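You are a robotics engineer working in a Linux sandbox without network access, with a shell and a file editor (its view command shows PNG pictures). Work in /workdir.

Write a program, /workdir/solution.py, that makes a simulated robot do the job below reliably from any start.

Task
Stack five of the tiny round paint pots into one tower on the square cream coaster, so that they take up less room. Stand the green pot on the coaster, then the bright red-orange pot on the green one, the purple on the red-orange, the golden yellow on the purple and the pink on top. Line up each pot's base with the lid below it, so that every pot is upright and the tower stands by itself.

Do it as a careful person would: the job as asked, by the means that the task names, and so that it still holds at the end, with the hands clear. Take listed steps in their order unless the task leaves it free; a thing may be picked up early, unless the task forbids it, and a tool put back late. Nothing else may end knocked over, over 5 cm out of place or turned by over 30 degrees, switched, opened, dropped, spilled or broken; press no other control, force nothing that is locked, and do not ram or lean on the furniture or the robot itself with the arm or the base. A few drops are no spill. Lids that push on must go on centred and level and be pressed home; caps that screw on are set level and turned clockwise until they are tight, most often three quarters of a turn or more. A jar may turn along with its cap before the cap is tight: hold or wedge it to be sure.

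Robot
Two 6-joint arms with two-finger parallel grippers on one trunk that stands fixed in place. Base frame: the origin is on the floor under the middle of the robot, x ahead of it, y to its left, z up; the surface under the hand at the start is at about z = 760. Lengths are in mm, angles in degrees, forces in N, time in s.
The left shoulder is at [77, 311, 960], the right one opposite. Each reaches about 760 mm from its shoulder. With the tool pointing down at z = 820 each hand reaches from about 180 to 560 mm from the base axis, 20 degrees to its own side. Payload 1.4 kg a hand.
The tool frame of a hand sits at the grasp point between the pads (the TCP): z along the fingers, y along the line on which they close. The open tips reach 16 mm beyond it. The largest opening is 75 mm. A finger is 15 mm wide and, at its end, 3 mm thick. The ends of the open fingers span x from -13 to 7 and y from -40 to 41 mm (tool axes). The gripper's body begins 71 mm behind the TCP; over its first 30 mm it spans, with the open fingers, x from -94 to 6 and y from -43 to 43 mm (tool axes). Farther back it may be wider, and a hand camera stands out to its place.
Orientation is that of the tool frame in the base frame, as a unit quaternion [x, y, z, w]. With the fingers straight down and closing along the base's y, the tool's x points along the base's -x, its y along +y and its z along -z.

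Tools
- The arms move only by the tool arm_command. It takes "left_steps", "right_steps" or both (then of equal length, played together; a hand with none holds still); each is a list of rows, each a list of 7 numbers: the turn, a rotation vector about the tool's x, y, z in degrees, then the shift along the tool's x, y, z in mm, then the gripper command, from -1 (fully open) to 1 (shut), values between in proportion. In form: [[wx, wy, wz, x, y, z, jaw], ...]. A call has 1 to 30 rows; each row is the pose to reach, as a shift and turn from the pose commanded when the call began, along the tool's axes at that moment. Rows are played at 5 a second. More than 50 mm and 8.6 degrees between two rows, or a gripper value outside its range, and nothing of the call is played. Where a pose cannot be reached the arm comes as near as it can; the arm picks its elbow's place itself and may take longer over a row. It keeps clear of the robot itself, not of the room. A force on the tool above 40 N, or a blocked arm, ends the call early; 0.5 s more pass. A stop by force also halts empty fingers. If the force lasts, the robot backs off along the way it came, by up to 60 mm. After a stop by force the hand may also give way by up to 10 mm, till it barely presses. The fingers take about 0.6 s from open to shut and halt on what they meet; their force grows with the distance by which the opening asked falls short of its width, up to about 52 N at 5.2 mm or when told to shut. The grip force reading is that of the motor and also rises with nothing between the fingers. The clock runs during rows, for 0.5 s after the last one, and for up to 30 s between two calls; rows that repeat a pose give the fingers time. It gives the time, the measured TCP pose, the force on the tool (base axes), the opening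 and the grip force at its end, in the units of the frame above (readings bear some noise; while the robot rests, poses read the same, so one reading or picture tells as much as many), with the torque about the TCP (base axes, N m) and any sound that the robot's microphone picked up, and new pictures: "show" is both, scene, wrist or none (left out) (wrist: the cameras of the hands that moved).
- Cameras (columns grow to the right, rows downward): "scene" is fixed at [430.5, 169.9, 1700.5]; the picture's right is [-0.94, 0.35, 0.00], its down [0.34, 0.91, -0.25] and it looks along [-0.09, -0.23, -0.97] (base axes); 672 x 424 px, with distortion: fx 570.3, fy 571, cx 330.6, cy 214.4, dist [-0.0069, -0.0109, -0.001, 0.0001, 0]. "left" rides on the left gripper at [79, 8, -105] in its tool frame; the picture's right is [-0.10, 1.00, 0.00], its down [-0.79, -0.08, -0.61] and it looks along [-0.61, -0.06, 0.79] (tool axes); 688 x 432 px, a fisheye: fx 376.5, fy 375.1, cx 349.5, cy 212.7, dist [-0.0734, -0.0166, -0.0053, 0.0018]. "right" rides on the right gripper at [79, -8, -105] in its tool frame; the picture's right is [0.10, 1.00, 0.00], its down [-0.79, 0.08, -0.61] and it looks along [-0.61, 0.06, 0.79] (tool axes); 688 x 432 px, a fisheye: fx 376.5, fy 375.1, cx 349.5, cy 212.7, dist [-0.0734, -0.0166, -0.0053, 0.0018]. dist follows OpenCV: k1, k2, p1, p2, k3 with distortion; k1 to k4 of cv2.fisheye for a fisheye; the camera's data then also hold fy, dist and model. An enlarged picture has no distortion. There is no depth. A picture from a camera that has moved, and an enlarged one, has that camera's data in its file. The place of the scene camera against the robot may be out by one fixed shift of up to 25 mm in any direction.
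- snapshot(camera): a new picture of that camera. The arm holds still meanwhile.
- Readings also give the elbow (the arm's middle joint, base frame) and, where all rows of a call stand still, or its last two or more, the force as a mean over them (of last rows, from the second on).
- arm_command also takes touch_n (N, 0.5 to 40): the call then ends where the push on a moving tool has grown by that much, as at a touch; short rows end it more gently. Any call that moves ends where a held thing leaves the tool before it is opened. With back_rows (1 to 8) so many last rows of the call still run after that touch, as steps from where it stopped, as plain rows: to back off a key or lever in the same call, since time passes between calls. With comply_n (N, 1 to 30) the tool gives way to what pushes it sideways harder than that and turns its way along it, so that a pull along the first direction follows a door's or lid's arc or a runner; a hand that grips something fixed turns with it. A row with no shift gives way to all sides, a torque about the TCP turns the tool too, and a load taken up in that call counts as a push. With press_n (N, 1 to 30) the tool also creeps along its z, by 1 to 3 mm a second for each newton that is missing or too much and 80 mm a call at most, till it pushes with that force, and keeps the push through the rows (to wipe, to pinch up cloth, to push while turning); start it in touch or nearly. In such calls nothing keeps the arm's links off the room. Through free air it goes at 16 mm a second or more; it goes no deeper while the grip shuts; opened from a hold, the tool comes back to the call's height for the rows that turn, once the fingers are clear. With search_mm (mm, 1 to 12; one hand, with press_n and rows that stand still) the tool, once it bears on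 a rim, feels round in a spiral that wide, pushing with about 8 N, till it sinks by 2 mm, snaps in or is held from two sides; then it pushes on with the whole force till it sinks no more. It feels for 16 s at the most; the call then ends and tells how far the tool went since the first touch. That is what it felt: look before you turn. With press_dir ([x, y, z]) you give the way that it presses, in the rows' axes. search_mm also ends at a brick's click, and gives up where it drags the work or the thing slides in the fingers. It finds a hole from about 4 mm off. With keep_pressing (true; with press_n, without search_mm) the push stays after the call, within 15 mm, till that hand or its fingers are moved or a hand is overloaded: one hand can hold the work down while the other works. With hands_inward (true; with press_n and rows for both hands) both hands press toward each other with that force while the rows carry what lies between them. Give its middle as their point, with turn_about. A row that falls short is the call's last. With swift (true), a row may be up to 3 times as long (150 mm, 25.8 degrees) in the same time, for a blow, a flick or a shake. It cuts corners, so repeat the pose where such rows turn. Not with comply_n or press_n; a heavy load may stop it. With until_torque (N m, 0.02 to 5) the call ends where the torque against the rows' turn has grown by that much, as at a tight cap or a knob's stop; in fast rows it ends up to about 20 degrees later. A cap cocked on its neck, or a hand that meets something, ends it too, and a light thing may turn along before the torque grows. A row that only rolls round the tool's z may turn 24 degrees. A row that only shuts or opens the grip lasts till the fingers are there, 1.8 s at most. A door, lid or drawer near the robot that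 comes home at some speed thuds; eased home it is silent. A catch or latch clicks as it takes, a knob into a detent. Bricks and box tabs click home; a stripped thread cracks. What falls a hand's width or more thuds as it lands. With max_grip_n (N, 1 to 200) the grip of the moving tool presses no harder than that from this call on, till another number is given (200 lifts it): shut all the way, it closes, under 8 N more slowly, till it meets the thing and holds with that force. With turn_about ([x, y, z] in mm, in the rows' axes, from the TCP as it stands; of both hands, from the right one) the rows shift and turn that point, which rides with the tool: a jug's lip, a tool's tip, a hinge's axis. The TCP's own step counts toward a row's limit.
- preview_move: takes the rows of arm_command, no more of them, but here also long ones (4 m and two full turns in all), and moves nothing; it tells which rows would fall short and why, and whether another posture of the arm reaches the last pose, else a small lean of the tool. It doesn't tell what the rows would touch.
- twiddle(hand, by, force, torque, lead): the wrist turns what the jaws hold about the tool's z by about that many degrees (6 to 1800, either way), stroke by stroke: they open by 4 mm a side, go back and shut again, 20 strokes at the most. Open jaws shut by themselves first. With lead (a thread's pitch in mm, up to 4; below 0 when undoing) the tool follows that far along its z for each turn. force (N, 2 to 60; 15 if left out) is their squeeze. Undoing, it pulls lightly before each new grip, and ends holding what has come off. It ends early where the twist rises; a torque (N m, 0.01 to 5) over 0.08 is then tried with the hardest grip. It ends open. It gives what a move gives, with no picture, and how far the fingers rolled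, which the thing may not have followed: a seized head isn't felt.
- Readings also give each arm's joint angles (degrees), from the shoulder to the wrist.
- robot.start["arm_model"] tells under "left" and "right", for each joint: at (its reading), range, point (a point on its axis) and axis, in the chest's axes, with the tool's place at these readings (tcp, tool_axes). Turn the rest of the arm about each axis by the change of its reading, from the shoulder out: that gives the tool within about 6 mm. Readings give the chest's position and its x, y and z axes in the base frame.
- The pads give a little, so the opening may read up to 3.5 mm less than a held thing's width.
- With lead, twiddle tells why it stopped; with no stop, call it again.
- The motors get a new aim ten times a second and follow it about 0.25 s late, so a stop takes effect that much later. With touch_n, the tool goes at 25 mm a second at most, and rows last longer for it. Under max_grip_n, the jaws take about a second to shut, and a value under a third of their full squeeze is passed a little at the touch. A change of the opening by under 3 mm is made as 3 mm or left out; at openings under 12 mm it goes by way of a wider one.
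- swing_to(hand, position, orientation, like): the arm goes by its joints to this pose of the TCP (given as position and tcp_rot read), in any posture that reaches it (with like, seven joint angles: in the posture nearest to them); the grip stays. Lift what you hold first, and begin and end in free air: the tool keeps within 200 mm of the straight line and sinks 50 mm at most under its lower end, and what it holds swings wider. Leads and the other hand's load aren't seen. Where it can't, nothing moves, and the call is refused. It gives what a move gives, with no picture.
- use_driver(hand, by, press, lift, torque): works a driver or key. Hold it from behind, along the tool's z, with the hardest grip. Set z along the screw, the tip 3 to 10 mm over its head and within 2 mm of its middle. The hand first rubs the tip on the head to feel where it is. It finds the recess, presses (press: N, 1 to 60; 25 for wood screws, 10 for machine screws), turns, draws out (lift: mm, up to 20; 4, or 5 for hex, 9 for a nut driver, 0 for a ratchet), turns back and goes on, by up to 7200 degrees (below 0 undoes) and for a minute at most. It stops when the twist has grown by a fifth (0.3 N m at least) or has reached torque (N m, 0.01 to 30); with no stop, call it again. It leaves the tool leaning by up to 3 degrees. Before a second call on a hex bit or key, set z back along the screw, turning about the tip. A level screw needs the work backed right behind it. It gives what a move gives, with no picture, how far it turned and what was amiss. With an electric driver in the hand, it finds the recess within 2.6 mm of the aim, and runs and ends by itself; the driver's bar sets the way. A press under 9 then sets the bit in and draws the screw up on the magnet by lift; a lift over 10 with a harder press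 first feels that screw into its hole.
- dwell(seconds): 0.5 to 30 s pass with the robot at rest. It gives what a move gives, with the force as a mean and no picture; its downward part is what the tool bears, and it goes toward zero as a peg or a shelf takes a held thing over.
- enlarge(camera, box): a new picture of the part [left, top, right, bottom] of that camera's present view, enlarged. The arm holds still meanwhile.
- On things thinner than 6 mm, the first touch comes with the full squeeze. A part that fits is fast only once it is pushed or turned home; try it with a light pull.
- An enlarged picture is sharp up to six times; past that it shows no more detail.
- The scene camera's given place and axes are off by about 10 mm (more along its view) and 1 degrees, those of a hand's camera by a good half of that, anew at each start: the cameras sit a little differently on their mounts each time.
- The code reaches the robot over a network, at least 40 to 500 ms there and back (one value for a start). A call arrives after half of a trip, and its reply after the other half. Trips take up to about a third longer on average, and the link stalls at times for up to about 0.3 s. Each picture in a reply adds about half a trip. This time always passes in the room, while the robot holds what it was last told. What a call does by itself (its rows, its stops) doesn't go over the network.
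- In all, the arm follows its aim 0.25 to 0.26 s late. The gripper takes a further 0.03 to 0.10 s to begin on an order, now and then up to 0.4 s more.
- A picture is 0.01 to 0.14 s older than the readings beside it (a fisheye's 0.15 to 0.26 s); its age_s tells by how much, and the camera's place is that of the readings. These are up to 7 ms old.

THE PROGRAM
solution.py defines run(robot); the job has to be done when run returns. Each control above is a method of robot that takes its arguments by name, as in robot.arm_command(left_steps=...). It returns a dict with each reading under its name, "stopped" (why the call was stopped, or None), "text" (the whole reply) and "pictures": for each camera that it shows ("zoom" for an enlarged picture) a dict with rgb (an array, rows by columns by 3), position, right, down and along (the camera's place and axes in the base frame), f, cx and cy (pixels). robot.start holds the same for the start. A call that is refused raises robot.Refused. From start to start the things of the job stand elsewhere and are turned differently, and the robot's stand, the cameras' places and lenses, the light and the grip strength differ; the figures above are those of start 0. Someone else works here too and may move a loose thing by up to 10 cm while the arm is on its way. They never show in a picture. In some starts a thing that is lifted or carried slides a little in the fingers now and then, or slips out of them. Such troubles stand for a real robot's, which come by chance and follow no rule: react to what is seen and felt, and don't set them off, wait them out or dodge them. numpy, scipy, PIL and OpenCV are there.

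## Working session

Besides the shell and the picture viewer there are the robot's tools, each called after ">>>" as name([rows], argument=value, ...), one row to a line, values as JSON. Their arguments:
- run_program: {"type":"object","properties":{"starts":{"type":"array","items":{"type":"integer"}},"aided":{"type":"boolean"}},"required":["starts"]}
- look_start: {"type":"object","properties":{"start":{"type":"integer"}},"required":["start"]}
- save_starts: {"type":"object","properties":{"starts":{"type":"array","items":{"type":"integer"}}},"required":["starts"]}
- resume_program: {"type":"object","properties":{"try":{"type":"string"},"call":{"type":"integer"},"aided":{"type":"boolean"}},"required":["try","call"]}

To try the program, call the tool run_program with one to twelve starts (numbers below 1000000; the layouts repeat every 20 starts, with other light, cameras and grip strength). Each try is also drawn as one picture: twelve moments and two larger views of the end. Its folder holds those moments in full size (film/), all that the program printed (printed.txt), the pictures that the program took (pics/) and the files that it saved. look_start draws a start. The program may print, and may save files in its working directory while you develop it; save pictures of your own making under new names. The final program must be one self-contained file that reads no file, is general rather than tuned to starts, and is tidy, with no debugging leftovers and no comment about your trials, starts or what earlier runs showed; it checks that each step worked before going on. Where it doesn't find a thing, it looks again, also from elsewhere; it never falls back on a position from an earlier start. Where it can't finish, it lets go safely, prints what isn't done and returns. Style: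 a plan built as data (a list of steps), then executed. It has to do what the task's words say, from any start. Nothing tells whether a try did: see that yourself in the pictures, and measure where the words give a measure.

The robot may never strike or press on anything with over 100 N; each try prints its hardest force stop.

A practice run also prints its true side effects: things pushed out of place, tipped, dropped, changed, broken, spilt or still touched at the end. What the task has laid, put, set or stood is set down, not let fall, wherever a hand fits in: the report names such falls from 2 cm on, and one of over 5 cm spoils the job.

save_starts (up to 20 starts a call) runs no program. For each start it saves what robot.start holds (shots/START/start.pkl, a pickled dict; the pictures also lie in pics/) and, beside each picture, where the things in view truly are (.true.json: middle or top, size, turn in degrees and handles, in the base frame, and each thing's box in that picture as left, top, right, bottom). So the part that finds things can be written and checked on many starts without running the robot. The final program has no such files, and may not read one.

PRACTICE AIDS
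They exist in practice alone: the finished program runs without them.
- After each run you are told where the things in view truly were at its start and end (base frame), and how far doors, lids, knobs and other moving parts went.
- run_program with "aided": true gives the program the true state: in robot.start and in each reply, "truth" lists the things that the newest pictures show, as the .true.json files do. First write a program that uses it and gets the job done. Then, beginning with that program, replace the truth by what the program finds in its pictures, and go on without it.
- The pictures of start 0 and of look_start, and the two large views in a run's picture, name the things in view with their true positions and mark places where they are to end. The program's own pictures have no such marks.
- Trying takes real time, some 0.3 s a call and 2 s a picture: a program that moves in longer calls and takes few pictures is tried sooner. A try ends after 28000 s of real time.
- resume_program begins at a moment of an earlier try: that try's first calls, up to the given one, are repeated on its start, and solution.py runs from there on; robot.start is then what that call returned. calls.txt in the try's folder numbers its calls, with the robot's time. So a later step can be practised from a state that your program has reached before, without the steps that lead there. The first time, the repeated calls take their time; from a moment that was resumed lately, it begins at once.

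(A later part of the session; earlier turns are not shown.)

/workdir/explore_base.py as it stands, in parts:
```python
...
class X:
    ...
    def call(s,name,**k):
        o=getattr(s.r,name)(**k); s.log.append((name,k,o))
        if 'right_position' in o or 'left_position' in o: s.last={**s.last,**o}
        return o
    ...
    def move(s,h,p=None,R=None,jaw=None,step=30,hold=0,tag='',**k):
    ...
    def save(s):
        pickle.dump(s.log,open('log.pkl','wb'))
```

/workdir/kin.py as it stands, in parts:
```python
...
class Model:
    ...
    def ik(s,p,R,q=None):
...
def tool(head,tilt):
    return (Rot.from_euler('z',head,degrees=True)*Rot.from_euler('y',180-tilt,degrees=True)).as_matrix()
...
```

View /workdir/tmp/a.png

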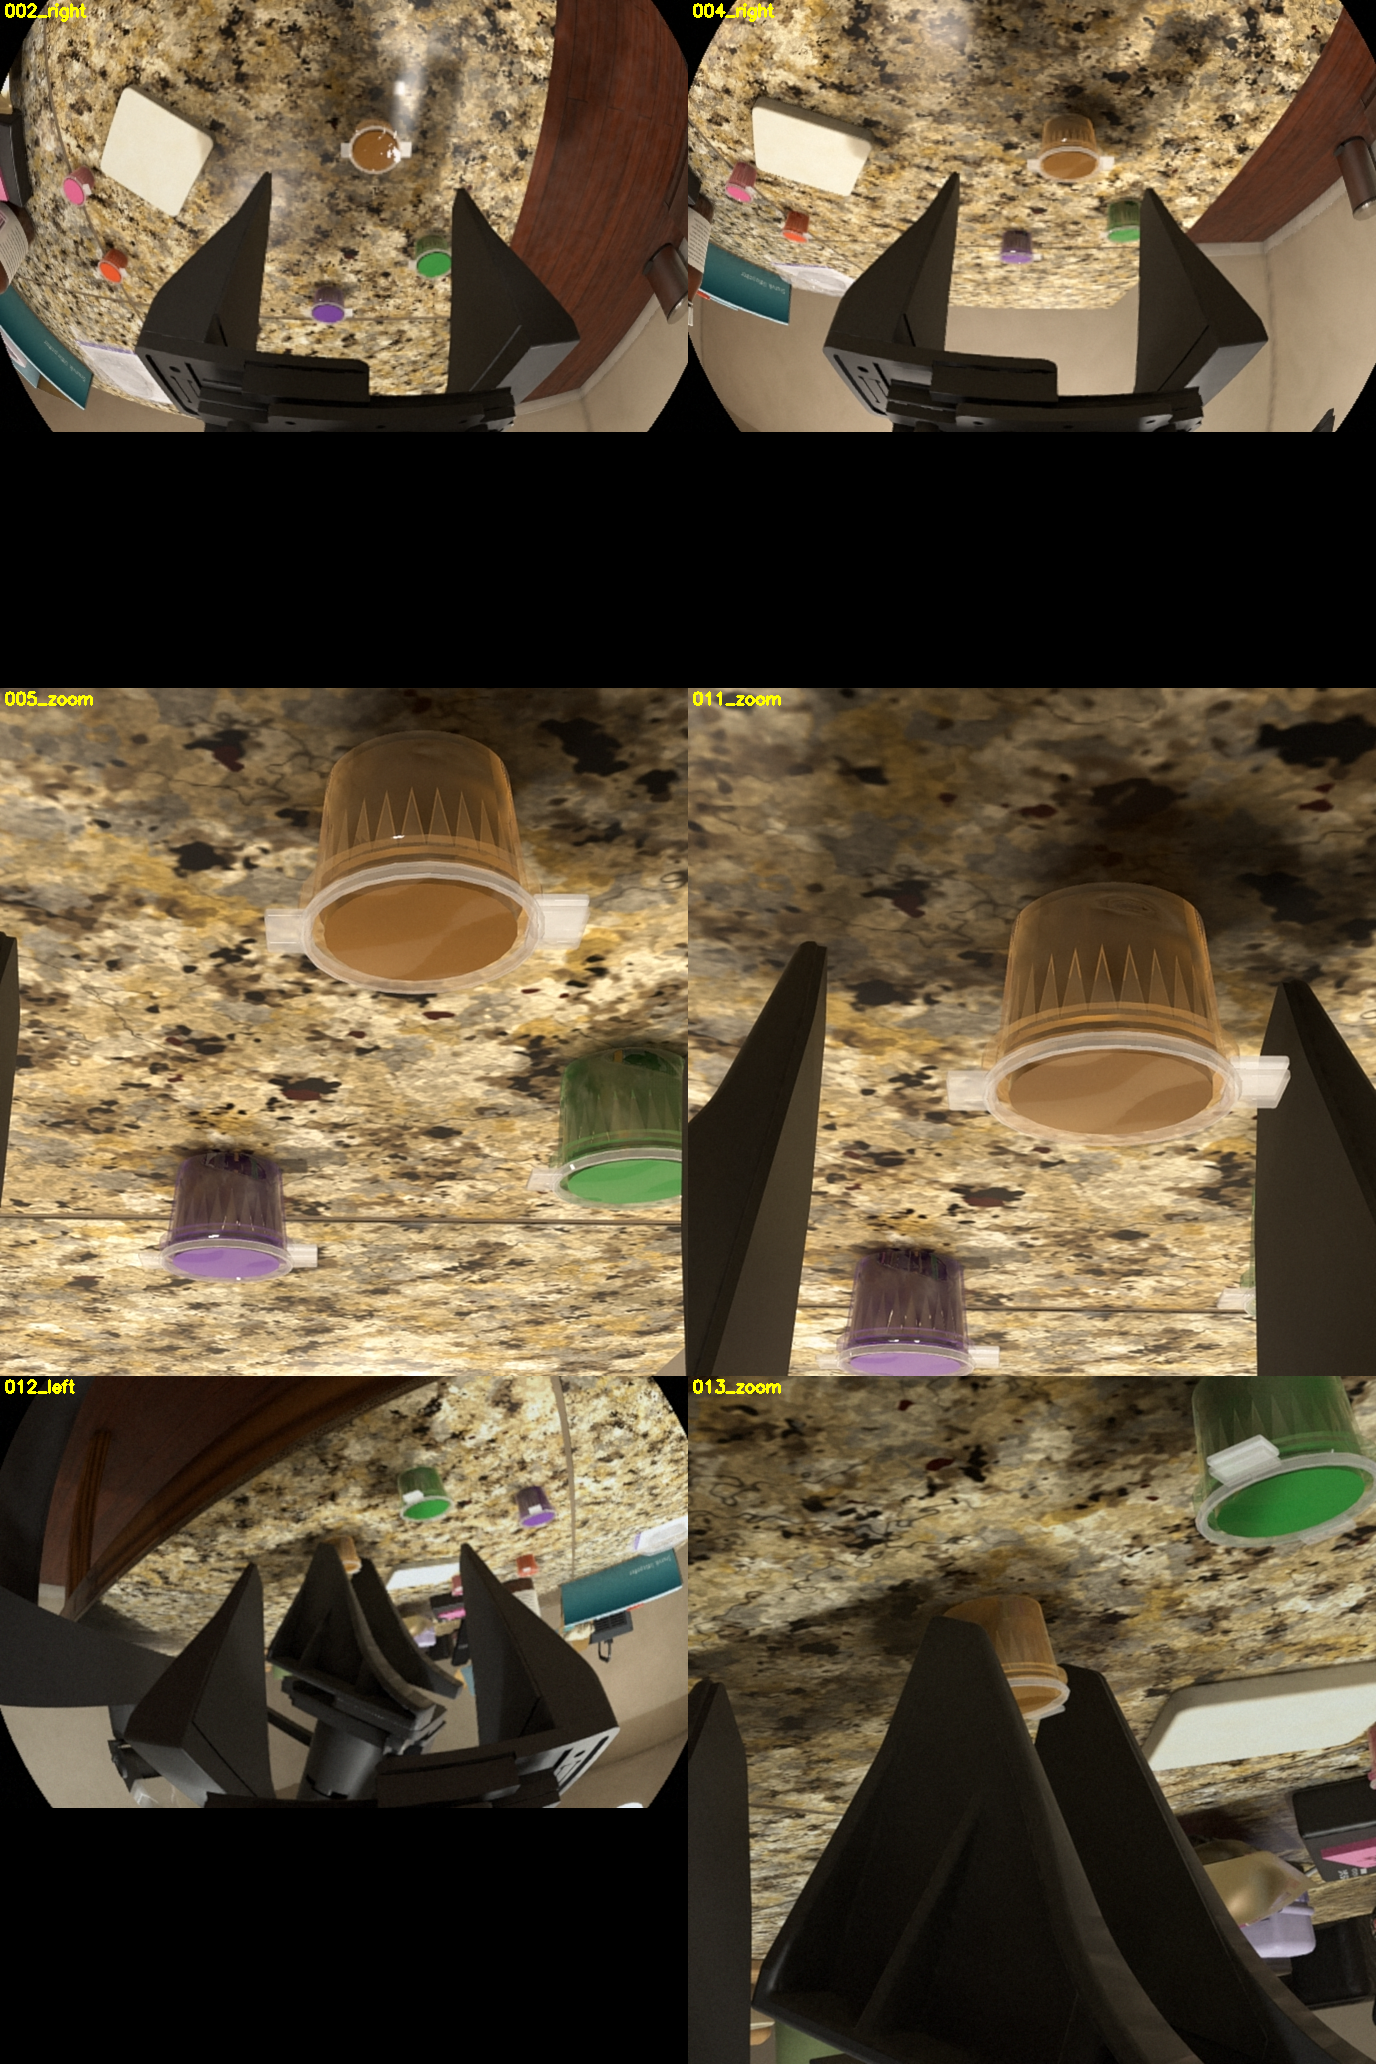

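```bash
cd /workdir && cat > an1.py <<'EOF'
from kin import *
np.set_printoptions(precision=2,suppress=True,linewidth=200)
L=pickle.load(open('runs/002_start0/log.pkl','rb'))
s=L[0][2]; m=Model(s,'right')
p=np.array(s['right_position']);R=Rot.from_quat(s['right_tcp_rot']).as_matrix()
q=None
for i,(n,k,o) in enumerate(L):
    if 'right_steps' in k:
        r=np.array(k['right_steps'][-1]); p=p+R@r[3:6]; R=R@Rot.from_rotvec(r[:3],degrees=True).as_matrix()
        qc,_=m.ik(p,R,q); q=qc
        qr,_=m.ik(np.array(o['right_position']),Rot.from_quat(o['right_tcp_rot']).as_matrix(),q)
        if i<32 or i>46 or 1: print(i,np.degrees(qr),'lag',np.degrees(qc-qr), 'model-read',np.degrees(qr)-np.array(o['right_joint angles'])[m.idx] if i<10 else '')
print([k for k in L[1][2]])
EOF
python3 an1.py | awk 'NR<=24 || NR>=44'; python3 - <<'EOF'
import sys; sys.path.insert(0,'/workdir')
from kin import *
s=pickle.load(open('/workdir/shots/0/start.pkl','rb'))
for hand,b in [('right',(60,-300)),('left',(60,300))]:
  m=Model(s,hand)
  for p in [(622,-28,776),(622,-99,776),(587,-64,776),(566,-85,776)]:
    p=np.array(p,float); out=[]
    for h in range(-60,61,10):
        ok='--'
        for t in range(-30,61,3):
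            q,e=m.ik(p,tool(h,t),np.radians([25,60,60,30,90,0]) if hand=='right' else np.radians([30,60,60,30,90,0]))
            if e<1 and np.degrees(q[2])>25: ok=t;break
        out.append(f'{h}:{ok}')
    print(hand,p,*out)
EOF
```

```text
1 [45.39 51.38 52.63 75.16 89.85  0.72] lag [ 0.11  1.86 -2.43  1.38  0.15 -0.22] model-read [-0.01 -0.12  0.13 -0.14  0.05  0.02]
2 [45.37 53.58 59.11 66.23 89.83  0.7 ] lag [ 0.13  1.06 -0.07  0.08  0.17 -0.2 ] model-read [ 0.07  0.08 -0.19  0.13  0.03  0.  ]
3 [ 45.53  28.77 107.51  14.26  90.33   0.58] lag [ 0.09 -0.75  0.32 -0.11 -0.02 -0.05] model-read [-0.07  0.07  0.01  0.06 -0.07 -0.12]
4 [ 45.62  30.76 110.39   7.88  90.51   0.7 ] lag [-0.    1.01 -0.39  0.33 -0.2  -0.17] model-read [ 0.02 -0.04  0.09 -0.12  0.11  0.  ]
9 [ 45.55  33.66 110.82   4.99  90.25   0.49] lag [ 0.07  0.63  0.12 -0.23  0.06  0.05] model-read [ 0.05 -0.04  0.02 -0.11 -0.05 -0.01]
14 [ 45.63  31.36 109.97   9.85  90.33   0.52] lag [-0.02 -0.9  -0.61  0.32 -0.02  0.02] model-read 
15 [ 45.53  31.38 109.76   9.93  90.35   0.52] lag [-0.02 -0.79 -0.6   0.32 -0.09 -0.08] model-read 
16 [ 45.46  31.36 109.5   10.08  90.35   0.4 ] lag [-0.05 -0.65 -0.54  0.25 -0.14 -0.05] model-read 
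17 [ 45.38  31.36 109.32  10.11  90.25   0.35] lag [-0.08 -0.53 -0.57  0.3  -0.09 -0.09] model-read 
18 [ 45.43  31.32 109.06  10.2   90.36   0.37] lag [-0.23 -0.37 -0.52  0.29 -0.26 -0.19] model-read 
19 [ 45.28  31.34 108.85  10.23  90.21   0.21] lag [-0.18 -0.26 -0.52  0.35 -0.16 -0.12] model-read 
20 [ 45.19  31.37 108.39  10.48  90.38   0.18] lag [-0.19 -0.16 -0.27  0.18 -0.38 -0.18] model-read 
21 [ 45.17  31.41 108.28  10.63  90.2    0.11] lag [-0.07 -0.33  0.06 -0.05 -0.15 -0.02] model-read 
22 [ 45.21  31.41 108.28  10.63  90.22   0.14] lag [-0.01 -0.45  0.26 -0.14 -0.12  0.03] model-read 
23 [ 45.28  31.38 108.26  10.67  90.25   0.2 ] lag [ 0.03 -0.55  0.48 -0.26 -0.1   0.07] model-read 
24 [ 45.33  31.27 108.76  10.3   90.25   0.14] lag [ 0.08 -0.56  0.19  0.03 -0.05  0.21] model-read 
25 [ 45.43  31.33 108.58  10.51  90.26   0.24] lag [ 0.08 -0.75  0.58 -0.26 -0.    0.2 ] model-read 
26 [ 45.44  31.28 108.97  10.44  90.25   0.14] lag [ 0.17 -0.81  0.39 -0.27  0.06  0.39] model-read 
27 [ 45.5   31.06 109.18  10.44  90.28   0.2 ] lag [ 0.22 -0.72  0.38 -0.35  0.08  0.42] model-read 
28 [ 45.51  31.02 109.47  10.3   90.24   0.22] lag [ 0.31 -0.81  0.3  -0.29  0.17  0.49] model-read 
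29 [ 45.53  31.02 109.49  10.27  90.25   0.23] lag [ 0.19 -0.68  0.07 -0.19  0.11  0.39] model-read 
30 [ 45.49  31.02 109.46  10.3   90.24   0.2 ] lag [ 0.12 -0.56 -0.1  -0.14  0.07  0.33] model-read 
31 [ 45.52  31.01 109.46  10.33  90.25   0.22] lag [ 0.2  -0.42 -0.3  -0.08  0.11  0.4 ] model-read 
32 [ 45.61  30.99 109.41  10.29  90.33   0.29] lag [ 0.21 -0.28 -0.47  0.05  0.08  0.42] model-read 
52 [ 45.78  30.56 109.15  10.82  90.39   0.56] lag [-0.17 -0.86 -0.21  0.53 -0.08 -0.03] model-read 
53 [ 45.79  30.56 109.13  10.85  90.4    0.57] lag [-0.18 -0.73 -0.12  0.31 -0.09 -0.04] model-read 
54 [ 45.72  30.56 109.15  10.82  90.36   0.51] lag [-0.11 -0.6  -0.07  0.14 -0.05  0.03] model-read 
55 [ 45.76  30.57 109.16  10.8   90.38   0.54] lag [-0.15 -0.49 -0.01 -0.04 -0.07 -0.01] model-read 
56 [ 45.76  30.56 109.15  10.82  90.38   0.54] lag [-0.15 -0.35  0.07 -0.26 -0.07 -0.01] model-read 
57 [ 45.67  30.47 109.29  10.51  90.35   0.57] lag [-0.06 -0.14  0.01 -0.15 -0.04 -0.04] model-read 
58 [ 45.69  30.55 109.15  10.58  90.33   0.48] lag [-0.08 -0.09  0.21 -0.41 -0.02  0.05] model-read 
59 [ 45.67  30.51 109.28  10.31  90.25   0.43] lag [-0.05  0.08  0.15 -0.34  0.06  0.1 ] model-read 
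60 [ 45.71  30.59 109.17  10.23  90.34   0.56] lag [-0.09  0.13  0.32 -0.46 -0.03 -0.03] model-read 
61 [ 45.64  30.59 109.17  10.23  90.31   0.5 ] lag [-0.03  0.    0.26 -0.26 -0.    0.03] model-read 
62 [ 45.69  30.58 109.17  10.25  90.33   0.54] lag [-0.07 -0.12  0.2  -0.09 -0.02 -0.01] model-read 
63 [ 45.78  24.66 103.9   22.08  90.32   0.47] lag [-0.17 -0.72 -0.18  0.24 -0.01  0.06] model-read 
['stopped', 'text', 'time_s', 'left_position', 'left_tcp_rot', 'left_wrist_force', 'left_moment', 'left_grip_width', 'left_grasp_force', 'left_joint angles', 'left_elbow', 'right_position', 'right_tcp_rot', 'right_wrist_force', 'right_moment', 'right_grip_width', 'right_grasp_force', 'right_joint angles', 'right_elbow', "right joints allow a turn about the tool's z of", 'chest position', 'chest axes', 'truth', 'pictures']
right [622. -28. 776.] -60:-- -50:-- -40:-- -30:54 -20:45 -10:39 0:36 10:36 20:33 30:33 40:36 50:36 60:39
right [622. -99. 776.] -60:-- -50:-- -40:45 -30:36 -20:33 -10:30 0:27 10:27 20:27 30:27 40:27 50:30 60:33
right [587. -64. 776.] -60:-- -50:-- -40:39 -30:30 -20:27 -10:24 0:24 10:24 20:24 30:24 40:24 50:24 60:24
right [566. -85. 776.] -60:-- -50:30 -40:21 -30:18 -20:18 -10:18 0:18 10:18 20:15 30:15 40:18 50:18 60:18
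left [622. -28. 776.] -60:45 -50:42 -40:42 -30:42 -20:42 -10:42 0:45 10:51 20:60 30:-- 40:-- 50:-- 60:--
left [622. -99. 776.] -60:57 -50:54 -40:51 -30:51 -20:54 -10:57 0:-- 10:-- 20:-- 30:-- 40:-- 50:-- 60:--
left [587. -64. 776.] -60:42 -50:39 -40:39 -30:39 -20:39 -10:42 0:45 10:51 20:-- 30:-- 40:-- 50:-- 60:--
left [566. -85. 776.] -60:39 -50:39 -40:36 -30:36 -20:39 -10:39 0:45 10:51 20:-- 30:-- 40:-- 50:-- 60:--
```

```bash
cd /workdir && cat > e2.py <<'EOF'
import cv2
def run(robot):
    x=X(robot)
    try:
        T={t['name']:t for t in robot.start['truth']}
        for h,sg in (('left',1),('right',-1)):
            p=x.cmd[h][0].copy(); p[2]=1010; x.move(h,p)
            x.move(h,[230,sg*520,1010],tool(sg*40,0),step=45)
        o=x.call('snapshot',camera='scene'); c=o['pictures']['scene']
        for t in o['truth']: T[t['name']]=t
        Rc=np.array([c['right'],c['down'],c['along']])
        def pr(P):
            v=Rc@(np.array(P,float)-c['position']); return np.array([c['f']*v[0]/v[2]+c['cx'],c['f']*v[1]/v[2]+c['cy']]),v[2]
        u,d=pr([480,-20,760]); s=360*c['f']/d
        for dx in (-1,0):
            for dy in (-1,0):
                b=[u[0]+dx*s,u[1]+dy*s,u[0]+(dx+1)*s,u[1]+(dy+1)*s]
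                b=[int(np.clip(v,0,m)) for v,m in zip(b,[672,424,672,424])]
                o=x.call('enlarge',camera='scene',box=b); print(b,o['text'],o['pictures']['zoom']['rgb'].shape)
        for h,sg,plan in (('right',-1,[('pink',-15,20),('orange',-10,36),('yellow',0,0)]),('left',1,[('green',-30,0),('purple',-40,20),('yellow',-45,30)])):
            x.move(h,[330,sg*100,960],tool(-sg*20,0),step=45,hold=2)
            x.call('snapshot',camera=h)
            x.call('enlarge',camera=h,box=[220,110,500,250])
            for n,hd,tl in plan:
                P=np.array(T[n+' paint pot']['centre']); R=tool(hd,tl)
                x.move(h,P+[0,0,110]-R[:,2]*40,R,hold=2); x.call('snapshot',camera=h)
                x.move(h,P+[0,0,45],R,hold=2); x.call('snapshot',camera=h)
                x.call('enlarge',camera=h,box=[260,40,460,240])
                x.move(h,P+[0,0,110]-R[:,2]*40,R)
            x.move(h,[330,sg*100,1010],tool(-sg*20,0),step=45)
            x.move(h,[230,sg*520,1010],tool(sg*40,0),step=45)
    finally:
        x.save()
EOF
cat explore_base.py e2.py > solution.py
```

```text
(no output)
```

>>> run_program(starts=[2,3,10,16], aided=true)

```text
start 2: the program ran to its end; ended at 64 s after 55 calls; force stops 0; side effects: none; picture: runs/003_start2/film.png
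truly, at the start (base frame, mm): green paint pot middle [396.0, 99.0, 769.0], turned 135.0 degrees; square clay coaster middle [543.0, -4.0, 764.0], turned 50.0 degrees; orange paint pot middle [587.0, -64.0, 769.0], turned 135.0 degrees; purple paint pot middle [481.0, 85.0, 769.0], turned 135.0 degrees; yellow paint pot middle [368.0, 14.0, 769.0], turned 135.0 degrees; pink paint pot middle [530.0, -120.0, 769.0], turned 135.0 degrees; yellow paint pot lid middle [368.0, 14.0, 779.0], turned to -0.0 degrees (shut 0.0, open 150.0); tea light carton lid middle [382.0, -329.0, 829.0], turned to -0.0 degrees (shut 0.0, open 170.0); pink paint pot lid middle [531.0, -121.0, 779.0], turned to -0.0 degrees (shut 0.0, open 150.0); tea light carton middle [381.0, -327.0, 794.0], turned 125.0 degrees; lid middle [442.0, -360.0, 868.0], turned 135.0 degrees; green paint pot lid middle [396.0, 99.0, 779.0], turned to -0.0 degrees (shut 0.0, open 150.0); oil bottle middle [442.0, -360.0, 816.0], turned 135.0 degrees; orange paint pot lid middle [587.0, -64.0, 779.0], turned to -0.0 degrees (shut 0.0, open 150.0); toffee bag middle [525.0, -320.0, 785.0], turned 120.0 degrees; purple paint pot lid middle [481.0, 84.0, 779.0], turned to -0.0 degrees (shut 0.0, open 150.0)
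truly, at the end (base frame, mm): green paint pot middle [396.0, 99.0, 769.0], turned 135.0 degrees; square clay coaster middle [543.0, -4.0, 764.0], turned 50.0 degrees; orange paint pot middle [587.0, -64.0, 769.0], turned 135.0 degrees; purple paint pot middle [481.0, 85.0, 769.0], turned 135.0 degrees; yellow paint pot middle [368.0, 14.0, 769.0], turned 135.0 degrees; pink paint pot middle [530.0, -120.0, 769.0], turned 135.0 degrees; damp clay cup middle [241.0, -600.0, 789.0], turned 135.0 degrees; ware board middle [226.0, -608.0, 764.0], turned 135.0 degrees; damp clay bowl middle [274.0, -674.0, 785.0], turned 135.0 degrees; lid middle [442.0, -360.0, 868.0], turned 135.0 degrees; wooden potter's rib middle [70.0, -608.0, 762.0], turned 155.0 degrees; tea light carton lid middle [382.0, -329.0, 829.0], turned to -0.0 degrees (shut 0.0, open 170.0); wire loop tool middle [163.0, -697.0, 765.0], turned 139.0 degrees; rubber stamp middle [85.0, -714.0, 799.0], turned 149.0 degrees; tea light carton middle [381.0, -327.0, 794.0], turned 125.0 degrees; brown paint pot lid middle [435.0, -647.0, 779.0], turned to -0.0 degrees (shut 0.0, open 150.0)
truly, parts that move: yellow paint pot lid turns from 0 (shut) to 150 (open) degrees: -0 at the start, -0 to -0 on the way, -0 at the end; tea light carton lid turns from 0 (shut) to 170 (open) degrees: -0 at the start, -0 to -0 on the way, -0 at the end; pink paint pot lid turns from 0 (shut) to 150 (open) degrees: -0 at the start, -0 to -0 on the way, -0 at the end; green paint pot lid turns from 0 (shut) to 150 (open) degrees: -0 at the start, -0 to -0 on the way, -0 at the end; orange paint pot lid turns from 0 (shut) to 150 (open) degrees: -0 at the start, -0 to -0 on the way, -0 at the end; purple paint pot lid turns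 from 0 (shut) to 150 (open) degrees: -0 at the start, -0 to -0 on the way, -0 at the end; brown paint pot lid turns from 0 (shut) to 150 (open) degrees: -0 at the start, -0 to -0 on the way, -0 at the end
ight t 30.5 cmd [368.  14. 814.] err [ 2.7 -0.1  2.9] rot [ 0.6 -1.1 -0.1] F [0.5, -0.6, 0.7] w 75.0 0.1 q [41.6, 51.1, 0.0, 68.2, 59.4, 90.3, 41.7] 
30  right t 32.7 cmd [368.  14. 919.] err [ -0.9  -1.9 -11.5] rot [-0.5  0.1 -0. ] F [-4.9, -3.7, -3.0] w 75.0 0.1 q [41.7, 49.1, 0.0, 51.3, 80.0, 90.3, 41.7] 
31  right t 34.2 cmd [ 330. -100. 1010.] err [ 1.4  2.3 -7.7] rot [-0.1 -0.  -0.2] F [-2.3, -0.2, -0.6] w 75.0 0.1 q [34.8, 25.2, 0.0, 68.6, 86.2, 90.1, 15.1] 
32  right t 36.9 cmd [ 230. -520. 1010.] err [ 0.2 -0.6 -7.6] rot [-0.2 -0.3  0.1] F [-4.4, 5.1, -2.8] w 75.0 0.0 q [-50.7, 10.7, 0.0, 87.6, 81.3, 89.9, -10.8] 
33  left t 40.0 cmd [330. 100. 960.] err [-0.4  0.1  2.5] rot [-0.4 -0.3  0.3] F [-3.9, 2.4, -3.2] w 75.0 0.0 q [34.5, 23.2, 0.0, 80.5, 75.9, 89.8, 14.8] 
36  left t 42.4 cmd [396.  99. 919.] err [-0.3 -1.3  3.5] rot [-0.2 -0.2 -0. ] F [0.0, -0.1, 0.8] w 75.0 0.0 q [31.0, 38.0, 0.0, 66.9, 74.8, 90.0, 1.0] 
38  left t 44.6 cmd [396.  99. 814.] err [ 1.3 -2.3  6.2] rot [-0.4 -0.7 -0. ] F [-0.5, -0.3, 2.2] w 75.0 0.0 q [31.0, 42.9, 0.0, 82.4, 53.9, 90.0, 1.0] 
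41  left t 46.8 cmd [396.  99. 919.] err [-1.1 -0.3 -5.7] rot [ 0.5  0.7 -0. ] F [0.5, -1.6, -1.3] w 75.0 0.1 q [30.9, 39.1, 0.0, 67.5, 74.3, 90.0, 0.9] 
42  left t 48.7 cmd [470.5  93.8 916.6] err [-1.  -2.2 -3.3] rot [0.4 0.4 0.2] F [5.2, -3.1, 0.5] w 75.0 0.1 q [26.6, 34.8, 0.0, 73.9, 52.4, 85.8, -12.5] 
44  left t 50.9 cmd [481.  85. 814.] err [ 1.9 -1.5  6.7] rot [-0.2 -0.9  0. ] F [1.6, -0.5, 1.7] w 75.0 0.0 q [26.8, 42.2, 0.0, 83.5, 33.8, 85.8, -12.4] 
47  left t 53.1 cmd [470.5  93.8 916.6] err [-2.  -1.3 -9.1] rot [0.6 0.6 0.2] F [-1.4, 1.5, -3.8] w 75.0 0.0 q [26.6, 34.9, 0.0, 75.1, 51.3, 85.8, -12.6] 
48  left t 55.2 cmd [353.9  28.1 913.6] err [ 1.3 -0.3 -3.8] rot [ 0.5  0.6 -0.1] F [3.2, -2.2, 0.5] w 75.0 0.1 q [42.4, 13.6, 0.0, 107.6, 29.6, 88.6, -2.4] 
50  left t 57.4 cmd [368.  14. 814.] err [ 2.5 -2.2  5. ] rot [-0.3 -0.3 -0.1] F [-0.7, 0.2, 2.3] w 75.0 0.0 q [42.6, 26.2, 0.0, 113.7, 9.8, 88.7, -2.2] 
53  left t 59.6 cmd [353.9  28.1 913.6] err [ 0.7  1.9 -6.6] rot [0.5 0.7 0. ] F [0.6, -1.0, -2.9] w 75.0 0.0 q [42.2, 13.5, 0.0, 108.5, 29.0, 88.6, -2.4] 
54  left t 61.5 cmd [ 330.  100. 1010.] err [-1.7  0.5  1.2] rot [-0.1 -0.3 -0.4] F [-7.2, 4.7, -4.7] w 75.0 0.0 q [34.8, 24.3, 0.0, 67.8, 87.7, 90.1, 14.4] 
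55  left t 64.2 cmd [ 230.  520. 1010.] err [-2.4  0.5  1.3] rot [ 0.2  0.1 -0.1] F [-2.7, -5.4, -4.1] w 75.0 0.1 q [-50.9, 10.8, 0.0, 85.7, 83.4, 90.2, -11.0]

start 3: the program ran to its end; ended at 69 s after 55 calls; force stops 0; side effects: none; picture: runs/003_start3/film.png
truly, at the start (base frame, mm): green paint pot middle [431.0, 134.0, 769.0], turned 135.0 degrees; square clay coaster middle [537.0, 35.0, 764.0], turned -108.0 degrees; orange paint pot middle [622.0, -28.0, 769.0], turned 135.0 degrees; purple paint pot middle [516.0, 120.0, 769.0], turned 135.0 degrees; yellow paint pot middle [403.0, 49.0, 769.0], turned 135.0 degrees; pink paint pot middle [566.0, -85.0, 769.0], turned 135.0 degrees; green paint pot lid middle [432.0, 134.0, 779.0], turned to -0.0 degrees (shut 0.0, open 150.0); tea light carton lid middle [418.0, -293.0, 829.0], turned to -0.0 degrees (shut 0.0, open 170.0); yellow paint pot lid middle [403.0, 49.0, 779.0], turned to -0.0 degrees (shut 0.0, open 150.0); tea light carton middle [417.0, -292.0, 794.0], turned 125.0 degrees; purple paint pot lid middle [517.0, 120.0, 779.0], turned to -0.0 degrees (shut 0.0, open 150.0); lid middle [477.0, -325.0, 868.0], turned 135.0 degrees; oil bottle middle [477.0, -325.0, 816.0], turned 135.0 degrees; pink paint pot lid middle [566.0, -85.0, 779.0], turned to -0.0 degrees (shut 0.0, open 150.0); toffee bag middle [560.0, -285.0, 785.0], turned 120.0 degrees; orange paint pot lid middle [623.0, -29.0, 779.0], turned to -0.0 degrees (shut 0.0, open 150.0)
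truly, at the end (base frame, mm): green paint pot middle [431.0, 134.0, 769.0], turned 135.0 degrees; square clay coaster middle [537.0, 35.0, 764.0], turned -108.0 degrees; orange paint pot middle [622.0, -28.0, 769.0], turned 135.0 degrees; purple paint pot middle [516.0, 120.0, 769.0], turned 135.0 degrees; yellow paint pot middle [403.0, 49.0, 769.0], turned 135.0 degrees; pink paint pot middle [566.0, -85.0, 769.0], turned 135.0 degrees; damp clay cup middle [276.0, -565.0, 789.0], turned 135.0 degrees; ware board middle [262.0, -573.0, 764.0], turned 135.0 degrees; damp clay bowl middle [309.0, -639.0, 785.0], turned 135.0 degrees; wire loop tool middle [198.0, -662.0, 765.0], turned 139.0 degrees; rubber stamp middle [120.0, -679.0, 799.0], turned 149.0 degrees; wooden potter's rib middle [105.0, -572.0, 762.0], turned 155.0 degrees; round clay coaster middle [339.0, -750.0, 764.0], turned 135.0 degrees; brown paint pot lid middle [471.0, -612.0, 779.0], turned to -0.0 degrees (shut 0.0, open 150.0); ware card middle [194.0, -767.0, 760.0], turned 126.0 degrees; brown paint pot middle [470.0, -612.0, 769.0], turned 135.0 degrees
truly, parts that move: green paint pot lid turns from 0 (shut) to 150 (open) degrees: -0 at the start, -0 to -0 on the way, -0 at the end; tea light carton lid turns from 0 (shut) to 170 (open) degrees: -0 at the start, -0 to -0 on the way, -0 at the end; yellow paint pot lid turns from 0 (shut) to 150 (open) degrees: -0 at the start, -0 to -0 on the way, -0 at the end; purple paint pot lid turns from 0 (shut) to 150 (open) degrees: -0 at the start, -0 to -0 on the way, -0 at the end; pink paint pot lid turns from 0 (shut) to 150 (open) degrees: -0 at the start, -0 to -0 on the way, -0 at the end; orange paint pot lid turns from 0 (shut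) to 150 (open) degrees: -0 at the start, -0 to -0 on the way, -0 at the end; brown paint pot lid turns from 0 (shut) to 150 (open) degrees: -0 at the start, -0 to -0 on the way, -0 at the end
.  49. 814.] err [174.2 -72.8  80.6] rot [ -2.1 -33.1  -6.6] F [-3.6, -0.9, 1.3] w 75.0 0.1 q [31.4, 70.1, 0.0, 16.7, 66.1, 109.9, 33.3] 
30  right t 34.0 cmd [403.  49. 919.] err [118.7 -67.   46.7] rot [ -2.8 -31.4  -6. ] F [-3.6, -3.8, -3.0] w 75.0 0.1 q [35.1, 56.8, 0.0, 25.1, 74.1, 110.9, 36.8] 
31  right t 35.8 cmd [ 330. -100. 1010.] err [ 63.1 -49.9   1.8] rot [ -2.3 -32.6  -6.6] F [2.4, 2.3, 0.5] w 75.0 0.1 q [31.6, 5.3, 0.0, 94.5, 53.7, 110.0, 13.7] 
32  right t 38.6 cmd [ 230. -520. 1010.] err [ 29.2 -38.5 -46.3] rot [ -2.7 -32.8  -6.7] F [-1.5, 6.8, -2.4] w 75.0 0.1 q [-64.1, 2.8, 0.0, 108.3, 49.0, 63.2, -12.4] 
33  left t 41.8 cmd [330. 100. 960.] err [-0.6  1.   1.8] rot [-0.6 -0.4  0.3] F [-3.4, 2.4, -2.0] w 75.0 0.0 q [34.4, 22.8, 0.0, 81.1, 75.4, 89.7, 14.7] 
36  left t 44.9 cmd [431. 134. 919.] err [-1.3 -1.   1.8] rot [-0.3 -0.6  0.2] F [-6.3, 3.0, -1.2] w 75.0 0.1 q [24.8, 41.4, 0.0, 61.5, 76.4, 90.0, -5.0] 
38  left t 47.4 cmd [431. 134. 814.] err [ 0.5 -0.8  6.3] rot [-0.3 -0.5  0.2] F [-0.6, -0.6, 1.3] w 75.0 0.2 q [24.7, 46.0, 0.0, 76.7, 56.6, 90.0, -5.1] 
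41  left t 50.0 cmd [431. 134. 919.] err [-1.5  1.  -5.3] rot [0.3 0.7 0.2] F [-4.1, 1.8, -2.5] w 75.0 0.1 q [24.7, 42.9, 0.0, 60.9, 77.0, 90.0, -5.2] 
42  left t 52.0 cmd [505.5 128.8 916.6] err [-2.4  1.5 -4.9] rot [0.8 0.7 0.2] F [5.5, -2.9, 0.1] w 75.0 0.0 q [20.5, 39.5, 0.0, 66.5, 56.1, 84.0, -18.4] 
44  left t 54.5 cmd [516. 120. 814.] err [3.5 1.4 9. ] rot [ 0.1 -0.9  0. ] F [-0.2, 0.1, 2.0] w 75.0 0.0 q [20.8, 46.4, 0.0, 75.4, 38.4, 83.9, -18.3] 
47  left t 57.1 cmd [505.5 128.8 916.6] err [-0.5  0.  -7.5] rot [0.7 0.8 0.2] F [-2.6, 0.1, -2.2] w 75.0 0.0 q [20.6, 40.1, 0.0, 66.2, 55.8, 83.9, -18.3] 
48  left t 59.3 cmd [388.9  63.1 913.6] err [-0.3  0.8 -1.5] rot [ 0.3  0.6 -0.3] F [3.9, -1.7, 1.2] w 75.0 0.0 q [34.5, 14.2, 0.0, 106.2, 30.7, 84.7, -9.2] 
50  left t 61.9 cmd [403.  49. 814.] err [ 0.6 -1.1  4.2] rot [-0.2 -0.3 -0.1] F [-0.7, 0.6, 1.0] w 75.0 0.1 q [35.2, 26.8, 0.0, 112.8, 10.3, 85.1, -8.6] 
53  left t 64.5 cmd [388.9  63.1 913.6] err [-3.1 -0.6 -5.8] rot [0.5 0.6 0. ] F [-1.5, 0.2, -3.1] w 75.0 0.1 q [35.0, 14.3, 0.0, 107.2, 29.7, 85.1, -8.6] 
54  left t 66.5 cmd [ 330.  100. 1010.] err [ 0.9 -2.3  1.1] rot [-1.2 -0.9 -0.4] F [-0.7, -1.7, 0.0] w 75.0 0.1 q [34.7, 24.1, 0.0, 68.0, 86.5, 89.6, 14.2] 
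55  left t 69.3 cmd [ 230.  520. 1010.] err [-0.4 -0.6 -1.2] rot [ 0.3 -0.2  0.1] F [-3.6, -4.7, -4.0] w 75.0 0.0 q [-50.6, 10.5, 0.0, 86.4, 82.6, 90.0, -10.6]

start 10: the program ran to its end; ended at 55 s after 55 calls; force stops 0; side effects: none; picture: runs/003_start10/film.png
truly, at the start (base frame, mm): green paint pot middle [361.0, 64.0, 769.0], turned 135.0 degrees; square clay coaster middle [484.0, -30.0, 764.0], turned -137.0 degrees; orange paint pot middle [552.0, -99.0, 769.0], turned 135.0 degrees; purple paint pot middle [445.0, 49.0, 769.0], turned 135.0 degrees; yellow paint pot middle [332.0, -21.0, 769.0], turned 135.0 degrees; pink paint pot middle [495.0, -156.0, 769.0], turned 135.0 degrees; green paint pot lid middle [361.0, 63.0, 779.0], turned to -0.0 degrees (shut 0.0, open 150.0); yellow paint pot lid middle [333.0, -22.0, 779.0], turned to -0.0 degrees (shut 0.0, open 150.0); purple paint pot lid middle [446.0, 49.0, 779.0], turned to -0.0 degrees (shut 0.0, open 150.0); tea light carton lid middle [347.0, -364.0, 829.0], turned to -0.0 degrees (shut 0.0, open 170.0); lid middle [406.0, -395.0, 868.0], turned 135.0 degrees; tea light carton middle [346.0, -362.0, 794.0], turned 125.0 degrees; pink paint pot lid middle [495.0, -156.0, 779.0], turned to -0.0 degrees (shut 0.0, open 150.0); oil bottle middle [406.0, -395.0, 816.0], turned 135.0 degrees; toffee bag middle [489.0, -355.0, 785.0], turned 120.0 degrees; orange paint pot lid middle [552.0, -99.0, 779.0], turned to -0.0 degrees (shut 0.0, open 150.0)
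truly, at the end (base frame, mm): green paint pot middle [361.0, 64.0, 769.0], turned 135.0 degrees; square clay coaster middle [484.0, -30.0, 764.0], turned -137.0 degrees; orange paint pot middle [552.0, -99.0, 769.0], turned 135.0 degrees; purple paint pot middle [445.0, 49.0, 769.0], turned 135.0 degrees; yellow paint pot middle [332.0, -21.0, 769.0], turned 135.0 degrees; pink paint pot middle [544.0, -194.0, 769.0], turned 132.0 degrees; lid middle [406.0, -395.0, 868.0], turned 135.0 degrees; damp clay cup middle [206.0, -636.0, 789.0], turned 135.0 degrees; tea light carton lid middle [347.0, -364.0, 829.0], turned to -0.0 degrees (shut 0.0, open 170.0); ware board middle [191.0, -643.0, 764.0], turned 135.0 degrees; tea light carton middle [346.0, -362.0, 794.0], turned 125.0 degrees; oil bottle middle [406.0, -395.0, 816.0], turned 135.0 degrees; damp clay bowl middle [238.0, -709.0, 785.0], turned 135.0 degrees; brown paint pot lid middle [400.0, -683.0, 779.0], turned to -0.0 degrees (shut 0.0, open 150.0); craft moss middle [456.0, -464.0, 772.0], turned 135.0 degrees; brown paint pot middle [400.0, -682.0, 769.0], turned 135.0 degrees
truly, parts that move: green paint pot lid turns from 0 (shut) to 150 (open) degrees: -0 at the start, -0 to -0 on the way, -0 at the end; yellow paint pot lid turns from 0 (shut) to 150 (open) degrees: -0 at the start, -0 to -0 on the way, -0 at the end; purple paint pot lid turns from 0 (shut) to 150 (open) degrees: -0 at the start, -0 to -0 on the way, -0 at the end; tea light carton lid turns from 0 (shut) to 170 (open) degrees: -0 at the start, -0 to -0 on the way, -0 at the end; pink paint pot lid turns from 0 (shut) to 150 (open) degrees: -0 at the start, -0 to -0 on the way, -0 at the end; orange paint pot lid turns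 from 0 (shut) to 150 (open) degrees: -0 at the start, -0 to -0 on the way, -0 at the end; brown paint pot lid turns from 0 (shut) to 150 (open) degrees: -0 at the start, -0 to -0 on the way, -0 at the end
 41.2] 
27  right t 25.9 cmd [332. -21. 814.] err [2.4 0.7 5.6] rot [ 0.2 -0.7  0. ] F [-1.0, -0.7, 1.4] w 75.0 0.0 q [41.4, 40.1, 0.0, 87.5, 51.8, 90.3, 41.4] 
30  right t 27.5 cmd [332. -21. 919.] err [-0.7 -2.8 -7.8] rot [-0.8  0.5 -0. ] F [0.5, -0.2, -1.8] w 75.0 0.0 q [41.3, 35.2, 0.0, 74.2, 71.5, 90.3, 41.3] 
31  right t 28.7 cmd [ 330. -100. 1010.] err [-0.5  1.4 -6.6] rot [-0.6  0.5  0.2] F [-1.8, -0.6, -2.9] w 75.0 0.1 q [34.9, 25.5, 0.0, 67.9, 87.3, 90.1, 14.7] 
32  right t 31.3 cmd [ 230. -520. 1010.] err [-1.6  0.5  0.2] rot [-0.7 -0.1 -0.1] F [-1.1, 2.6, -0.7] w 75.0 0.0 q [-50.6, 10.3, 0.0, 86.4, 82.7, 90.3, -10.6] 
33  left t 34.3 cmd [330. 100. 960.] err [-0.6  0.4  0.8] rot [-0.4 -0.3  0.1] F [-3.3, 2.9, -2.9] w 75.0 0.0 q [34.5, 23.1, 0.0, 81.1, 75.4, 89.8, 14.6] 
36  left t 36.1 cmd [361.  64. 919.] err [-1.   0.7  2.7] rot [-0.4 -0.2  0.3] F [1.3, -0.2, 0.5] w 75.0 0.0 q [37.2, 35.0, 0.0, 72.0, 72.6, 89.9, 7.5] 
38  left t 38.0 cmd [361.  64. 814.] err [ 1.5 -1.1  5. ] rot [-0.5 -0.6  0.3] F [-0.5, 0.9, 1.6] w 75.0 0.0 q [37.2, 40.9, 0.0, 86.1, 52.2, 89.9, 7.5] 
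41  left t 39.6 cmd [361.  64. 919.] err [-2.   2.  -7.6] rot [0.5 0.9 0.2] F [-0.1, 1.0, -3.4] w 75.0 0.1 q [37.1, 36.3, 0.0, 72.4, 72.3, 89.9, 7.4] 
42  left t 41.4 cmd [434.5  57.8 916.6] err [-2.1 -1.1 -5.6] rot [0.9 0.6 0.4] F [3.8, -3.0, 0.6] w 75.0 0.1 q [33.1, 31.5, 0.0, 79.7, 49.9, 88.2, -6.3] 
44  left t 43.3 cmd [445.  49. 814.] err [ 0.8 -1.8  6.1] rot [-0.1 -0.8 -0. ] F [0.1, -0.5, 1.6] w 75.0 0.1 q [33.1, 39.4, 0.0, 88.5, 31.5, 87.9, -6.5] 
47  left t 44.9 cmd [434.5  57.8 916.6] err [-2.5 -0.5 -8.9] rot [ 0.8  0.6 -0. ] F [1.5, -0.7, -1.4] w 75.0 0.0 q [33.0, 31.5, 0.0, 80.3, 49.3, 87.9, -6.7] 
48  left t 46.9 cmd [317.9  -6.9 913.6] err [-1.1 -0.3 -3.6] rot [ 0.4  0.8 -0.3] F [2.6, -3.7, -0.5] w 75.0 0.1 q [50.5, 13.4, 0.0, 107.7, 29.8, 92.3, 4.7] 
50  left t 48.8 cmd [332. -21. 814.] err [ 0.4 -3.3  5.9] rot [-0.8 -0.2 -0. ] F [-0.5, 0.7, 1.7] w 75.0 0.0 q [50.4, 25.9, 0.0, 113.9, 9.6, 92.3, 4.8] 
53  left t 50.4 cmd [317.9  -6.9 913.6] err [-2.8  1.5 -6.6] rot [ 0.6  0.9 -0.2] F [1.6, 0.7, -2.1] w 75.0 0.0 q [50.5, 13.2, 0.0, 108.7, 29.2, 92.3, 4.7] 
54  left t 52.2 cmd [ 330.  100. 1010.] err [ 4.  -3.4 -0.6] rot [-1.1 -1.8 -0.6] F [-8.2, 5.5, -6.0] w 75.0 0.1 q [34.8, 24.1, 0.0, 68.2, 85.6, 90.1, 14.2] 
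55  left t 54.9 cmd [ 230.  520. 1010.] err [-0.5  0.6  0.7] rot [0.5 0.  0.1] F [-3.3, -4.5, -2.6] w 75.0 0.0 q [-50.6, 10.8, 0.0, 85.6, 83.2, 90.4, -10.5]

start 16: the program ran to its end; ended at 52 s after 55 calls; force stops 0; side effects: none; picture: runs/003_start16/film.png
truly, at the start (base frame, mm): green paint pot middle [431.0, 64.0, 769.0], turned 135.0 degrees; square clay coaster middle [506.0, -47.0, 764.0], turned -98.0 degrees; orange paint pot middle [622.0, -99.0, 769.0], turned 135.0 degrees; purple paint pot middle [516.0, 49.0, 769.0], turned 135.0 degrees; yellow paint pot middle [403.0, -21.0, 769.0], turned 135.0 degrees; pink paint pot middle [566.0, -156.0, 769.0], turned 135.0 degrees; yellow paint pot lid middle [403.0, -22.0, 779.0], turned to -0.0 degrees (shut 0.0, open 150.0); tea light carton lid middle [418.0, -364.0, 829.0], turned to -0.0 degrees (shut 0.0, open 170.0); tea light carton middle [417.0, -362.0, 794.0], turned 125.0 degrees; green paint pot lid middle [432.0, 63.0, 779.0], turned to -0.0 degrees (shut 0.0, open 150.0); lid middle [477.0, -395.0, 868.0], turned 135.0 degrees; pink paint pot lid middle [566.0, -156.0, 779.0], turned to -0.0 degrees (shut 0.0, open 150.0); oil bottle middle [477.0, -395.0, 816.0], turned 135.0 degrees; purple paint pot lid middle [517.0, 49.0, 779.0], turned to -0.0 degrees (shut 0.0, open 150.0); toffee bag middle [560.0, -355.0, 785.0], turned 120.0 degrees; orange paint pot lid middle [623.0, -99.0, 779.0], turned to -0.0 degrees (shut 0.0, open 150.0)
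truly, at the end (base frame, mm): green paint pot middle [431.0, 64.0, 769.0], turned 135.0 degrees; square clay coaster middle [506.0, -47.0, 764.0], turned -98.0 degrees; orange paint pot middle [622.0, -99.0, 769.0], turned 135.0 degrees; purple paint pot middle [516.0, 49.0, 769.0], turned 135.0 degrees; yellow paint pot middle [403.0, -21.0, 769.0], turned 135.0 degrees; pink paint pot middle [566.0, -156.0, 769.0], turned 135.0 degrees; damp clay cup middle [276.0, -636.0, 789.0], turned 135.0 degrees; ware board middle [262.0, -643.0, 764.0], turned 135.0 degrees; tea light carton lid middle [418.0, -364.0, 829.0], turned to -0.0 degrees (shut 0.0, open 170.0); wooden potter's rib middle [105.0, -643.0, 762.0], turned 155.0 degrees; damp clay bowl middle [309.0, -709.0, 785.0], turned 135.0 degrees; lid middle [477.0, -395.0, 868.0], turned 135.0 degrees; tea light carton middle [417.0, -362.0, 794.0], turned 125.0 degrees; wire loop tool middle [198.0, -733.0, 765.0], turned 139.0 degrees; rubber stamp middle [120.0, -750.0, 799.0], turned 149.0 degrees; dial middle [28.0, -707.0, 808.0], turned to 0.0 degrees (shut 0.0, open 355.0)
truly, parts that move: yellow paint pot lid turns from 0 (shut) to 150 (open) degrees: -0 at the start, -0 to -0 on the way, -0 at the end; tea light carton lid turns from 0 (shut) to 170 (open) degrees: -0 at the start, -0 to -0 on the way, -0 at the end; green paint pot lid turns from 0 (shut) to 150 (open) degrees: -0 at the start, -0 to -0 on the way, -0 at the end; pink paint pot lid turns from 0 (shut) to 150 (open) degrees: -0 at the start, -0 to -0 on the way, -0 at the end; purple paint pot lid turns from 0 (shut) to 150 (open) degrees: -0 at the start, -0 to -0 on the way, -0 at the end; orange paint pot lid turns from 0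 (shut) to 150 (open) degrees: -0 at the start, -0 to -0 on the way, -0 at the end; brown paint pot lid turns from 0 (shut) to 150 (open) degrees: -0 at the start, -0 to -0 on the way, -0 at the end; dial turns from 0 (shut) to 355 (open) degrees: 0 at the start, 0 to 0 on the way, 0 at the end
.5] 
27  right t 24.0 cmd [403. -21. 814.] err [1.6 1.5 7.6] rot [ 0.5 -1.1  0.3] F [1.1, 1.4, 2.6] w 75.0 0.1 q [36.0, 52.3, 0.0, 64.9, 61.6, 90.3, 35.6] 
30  right t 25.5 cmd [403. -21. 919.] err [-1.3 -1.5 -5.4] rot [-0.6  0.2  0.3] F [-4.9, -3.9, -1.9] w 75.0 0.1 q [35.9, 51.7, 0.0, 45.4, 83.5, 90.3, 35.6] 
31  right t 26.8 cmd [ 330. -100. 1010.] err [ 2.7  1.6 -2.4] rot [-0.1 -0.2 -0.3] F [5.2, 3.7, 2.4] w 75.0 0.1 q [34.7, 25.5, 0.0, 66.9, 87.5, 90.3, 15.0] 
32  right t 29.4 cmd [ 230. -520. 1010.] err [-0.8  2.4  1. ] rot [-0.4 -0.1 -0.2] F [-3.7, 6.4, -3.6] w 75.0 0.0 q [-50.4, 10.2, 0.0, 86.3, 83.1, 90.1, -10.2] 
33  left t 32.3 cmd [330. 100. 960.] err [-2.5  0.4 -1.4] rot [-0.4 -0.1  0.2] F [-4.5, 2.8, -2.1] w 75.0 0.1 q [34.7, 22.9, 0.0, 81.8, 75.0, 89.8, 14.9] 
36  left t 34.3 cmd [431.  64. 919.] err [-0.1 -1.8  2.4] rot [-0.6 -0.3  0.1] F [-6.3, 3.0, -1.7] w 75.0 0.1 q [32.3, 54.3, 0.0, 38.5, 86.6, 89.8, 2.5] 
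38  left t 36.1 cmd [431.  64. 814.] err [ 3.4 -3.9  9.5] rot [-0.8 -0.8  0.2] F [0.7, -0.1, 1.6] w 75.0 0.0 q [32.3, 54.9, 0.0, 59.6, 64.3, 89.8, 2.5] 
41  left t 37.6 cmd [431.  64. 919.] err [-0.4 -0.4 -0.5] rot [-0.3 -0.1  0.1] F [-5.8, 2.9, -2.2] w 75.0 0.2 q [32.2, 54.3, 0.0, 39.2, 86.3, 89.8, 2.3] 
42  left t 39.3 cmd [505.5  57.8 916.6] err [-2.2 -0.5 -6.3] rot [0.6 0.9 0.3] F [2.8, -2.1, 0.6] w 75.0 0.0 q [28.4, 48.7, 0.0, 51.1, 61.7, 86.3, -10.7] 
44  left t 41.2 cmd [516.  49. 814.] err [ 3.  -1.8  8.7] rot [-0.1 -0.4  0.2] F [1.1, -0.5, 1.2] w 75.0 0.0 q [28.6, 54.4, 0.0, 60.8, 44.6, 86.3, -10.6] 
47  left t 42.7 cmd [505.5  57.8 916.6] err [-0.1 -0.3 -9.7] rot [0.7 1.  0.3] F [8.4, -5.1, 0.5] w 75.0 0.0 q [28.3, 49.4, 0.0, 50.6, 61.6, 86.3, -10.8] 
48  left t 44.7 cmd [388.9  -6.9 913.6] err [ 0.1 -0.2 -3.2] rot [ 0.6  0.5 -0.3] F [3.7, -3.2, 0.6] w 75.0 0.0 q [42.8, 23.8, 0.0, 93.7, 33.4, 88.8, -2.2] 
50  left t 46.6 cmd [403. -21. 814.] err [ 1.9 -1.5  5.9] rot [-0.4 -0.5 -0.2] F [0.2, 0.4, 1.9] w 75.0 0.1 q [42.9, 34.7, 0.0, 99.5, 15.2, 88.9, -2.0] 
53  left t 48.1 cmd [388.9  -6.9 913.6] err [-1.3  2.5 -7.8] rot [ 0.5  0.6 -0.1] F [1.1, -2.1, -2.1] w 75.0 0.0 q [42.7, 23.4, 0.0, 95.3, 32.2, 88.8, -2.1] 
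54  left t 49.8 cmd [ 330.  100. 1010.] err [-1.8  1.2  0.4] rot [-0.2 -0.3 -0.3] F [-1.0, -0.4, -0.8] w 75.0 0.1 q [34.6, 24.1, 0.0, 68.3, 87.3, 90.0, 14.3] 
55  left t 52.4 cmd [ 230.  520. 1010.] err [-0.9 -1.6  0.2] rot [ 0.6 -0.   0.2] F [-2.0, -4.2, -3.1] w 75.0 0.0 q [-50.4, 10.3, 0.0, 86.4, 82.8, 90.4, -10.1]
```

```bash
ls /workdir/runs
```

```text
002_start0
003_start10
003_start16
003_start2
003_start3
```

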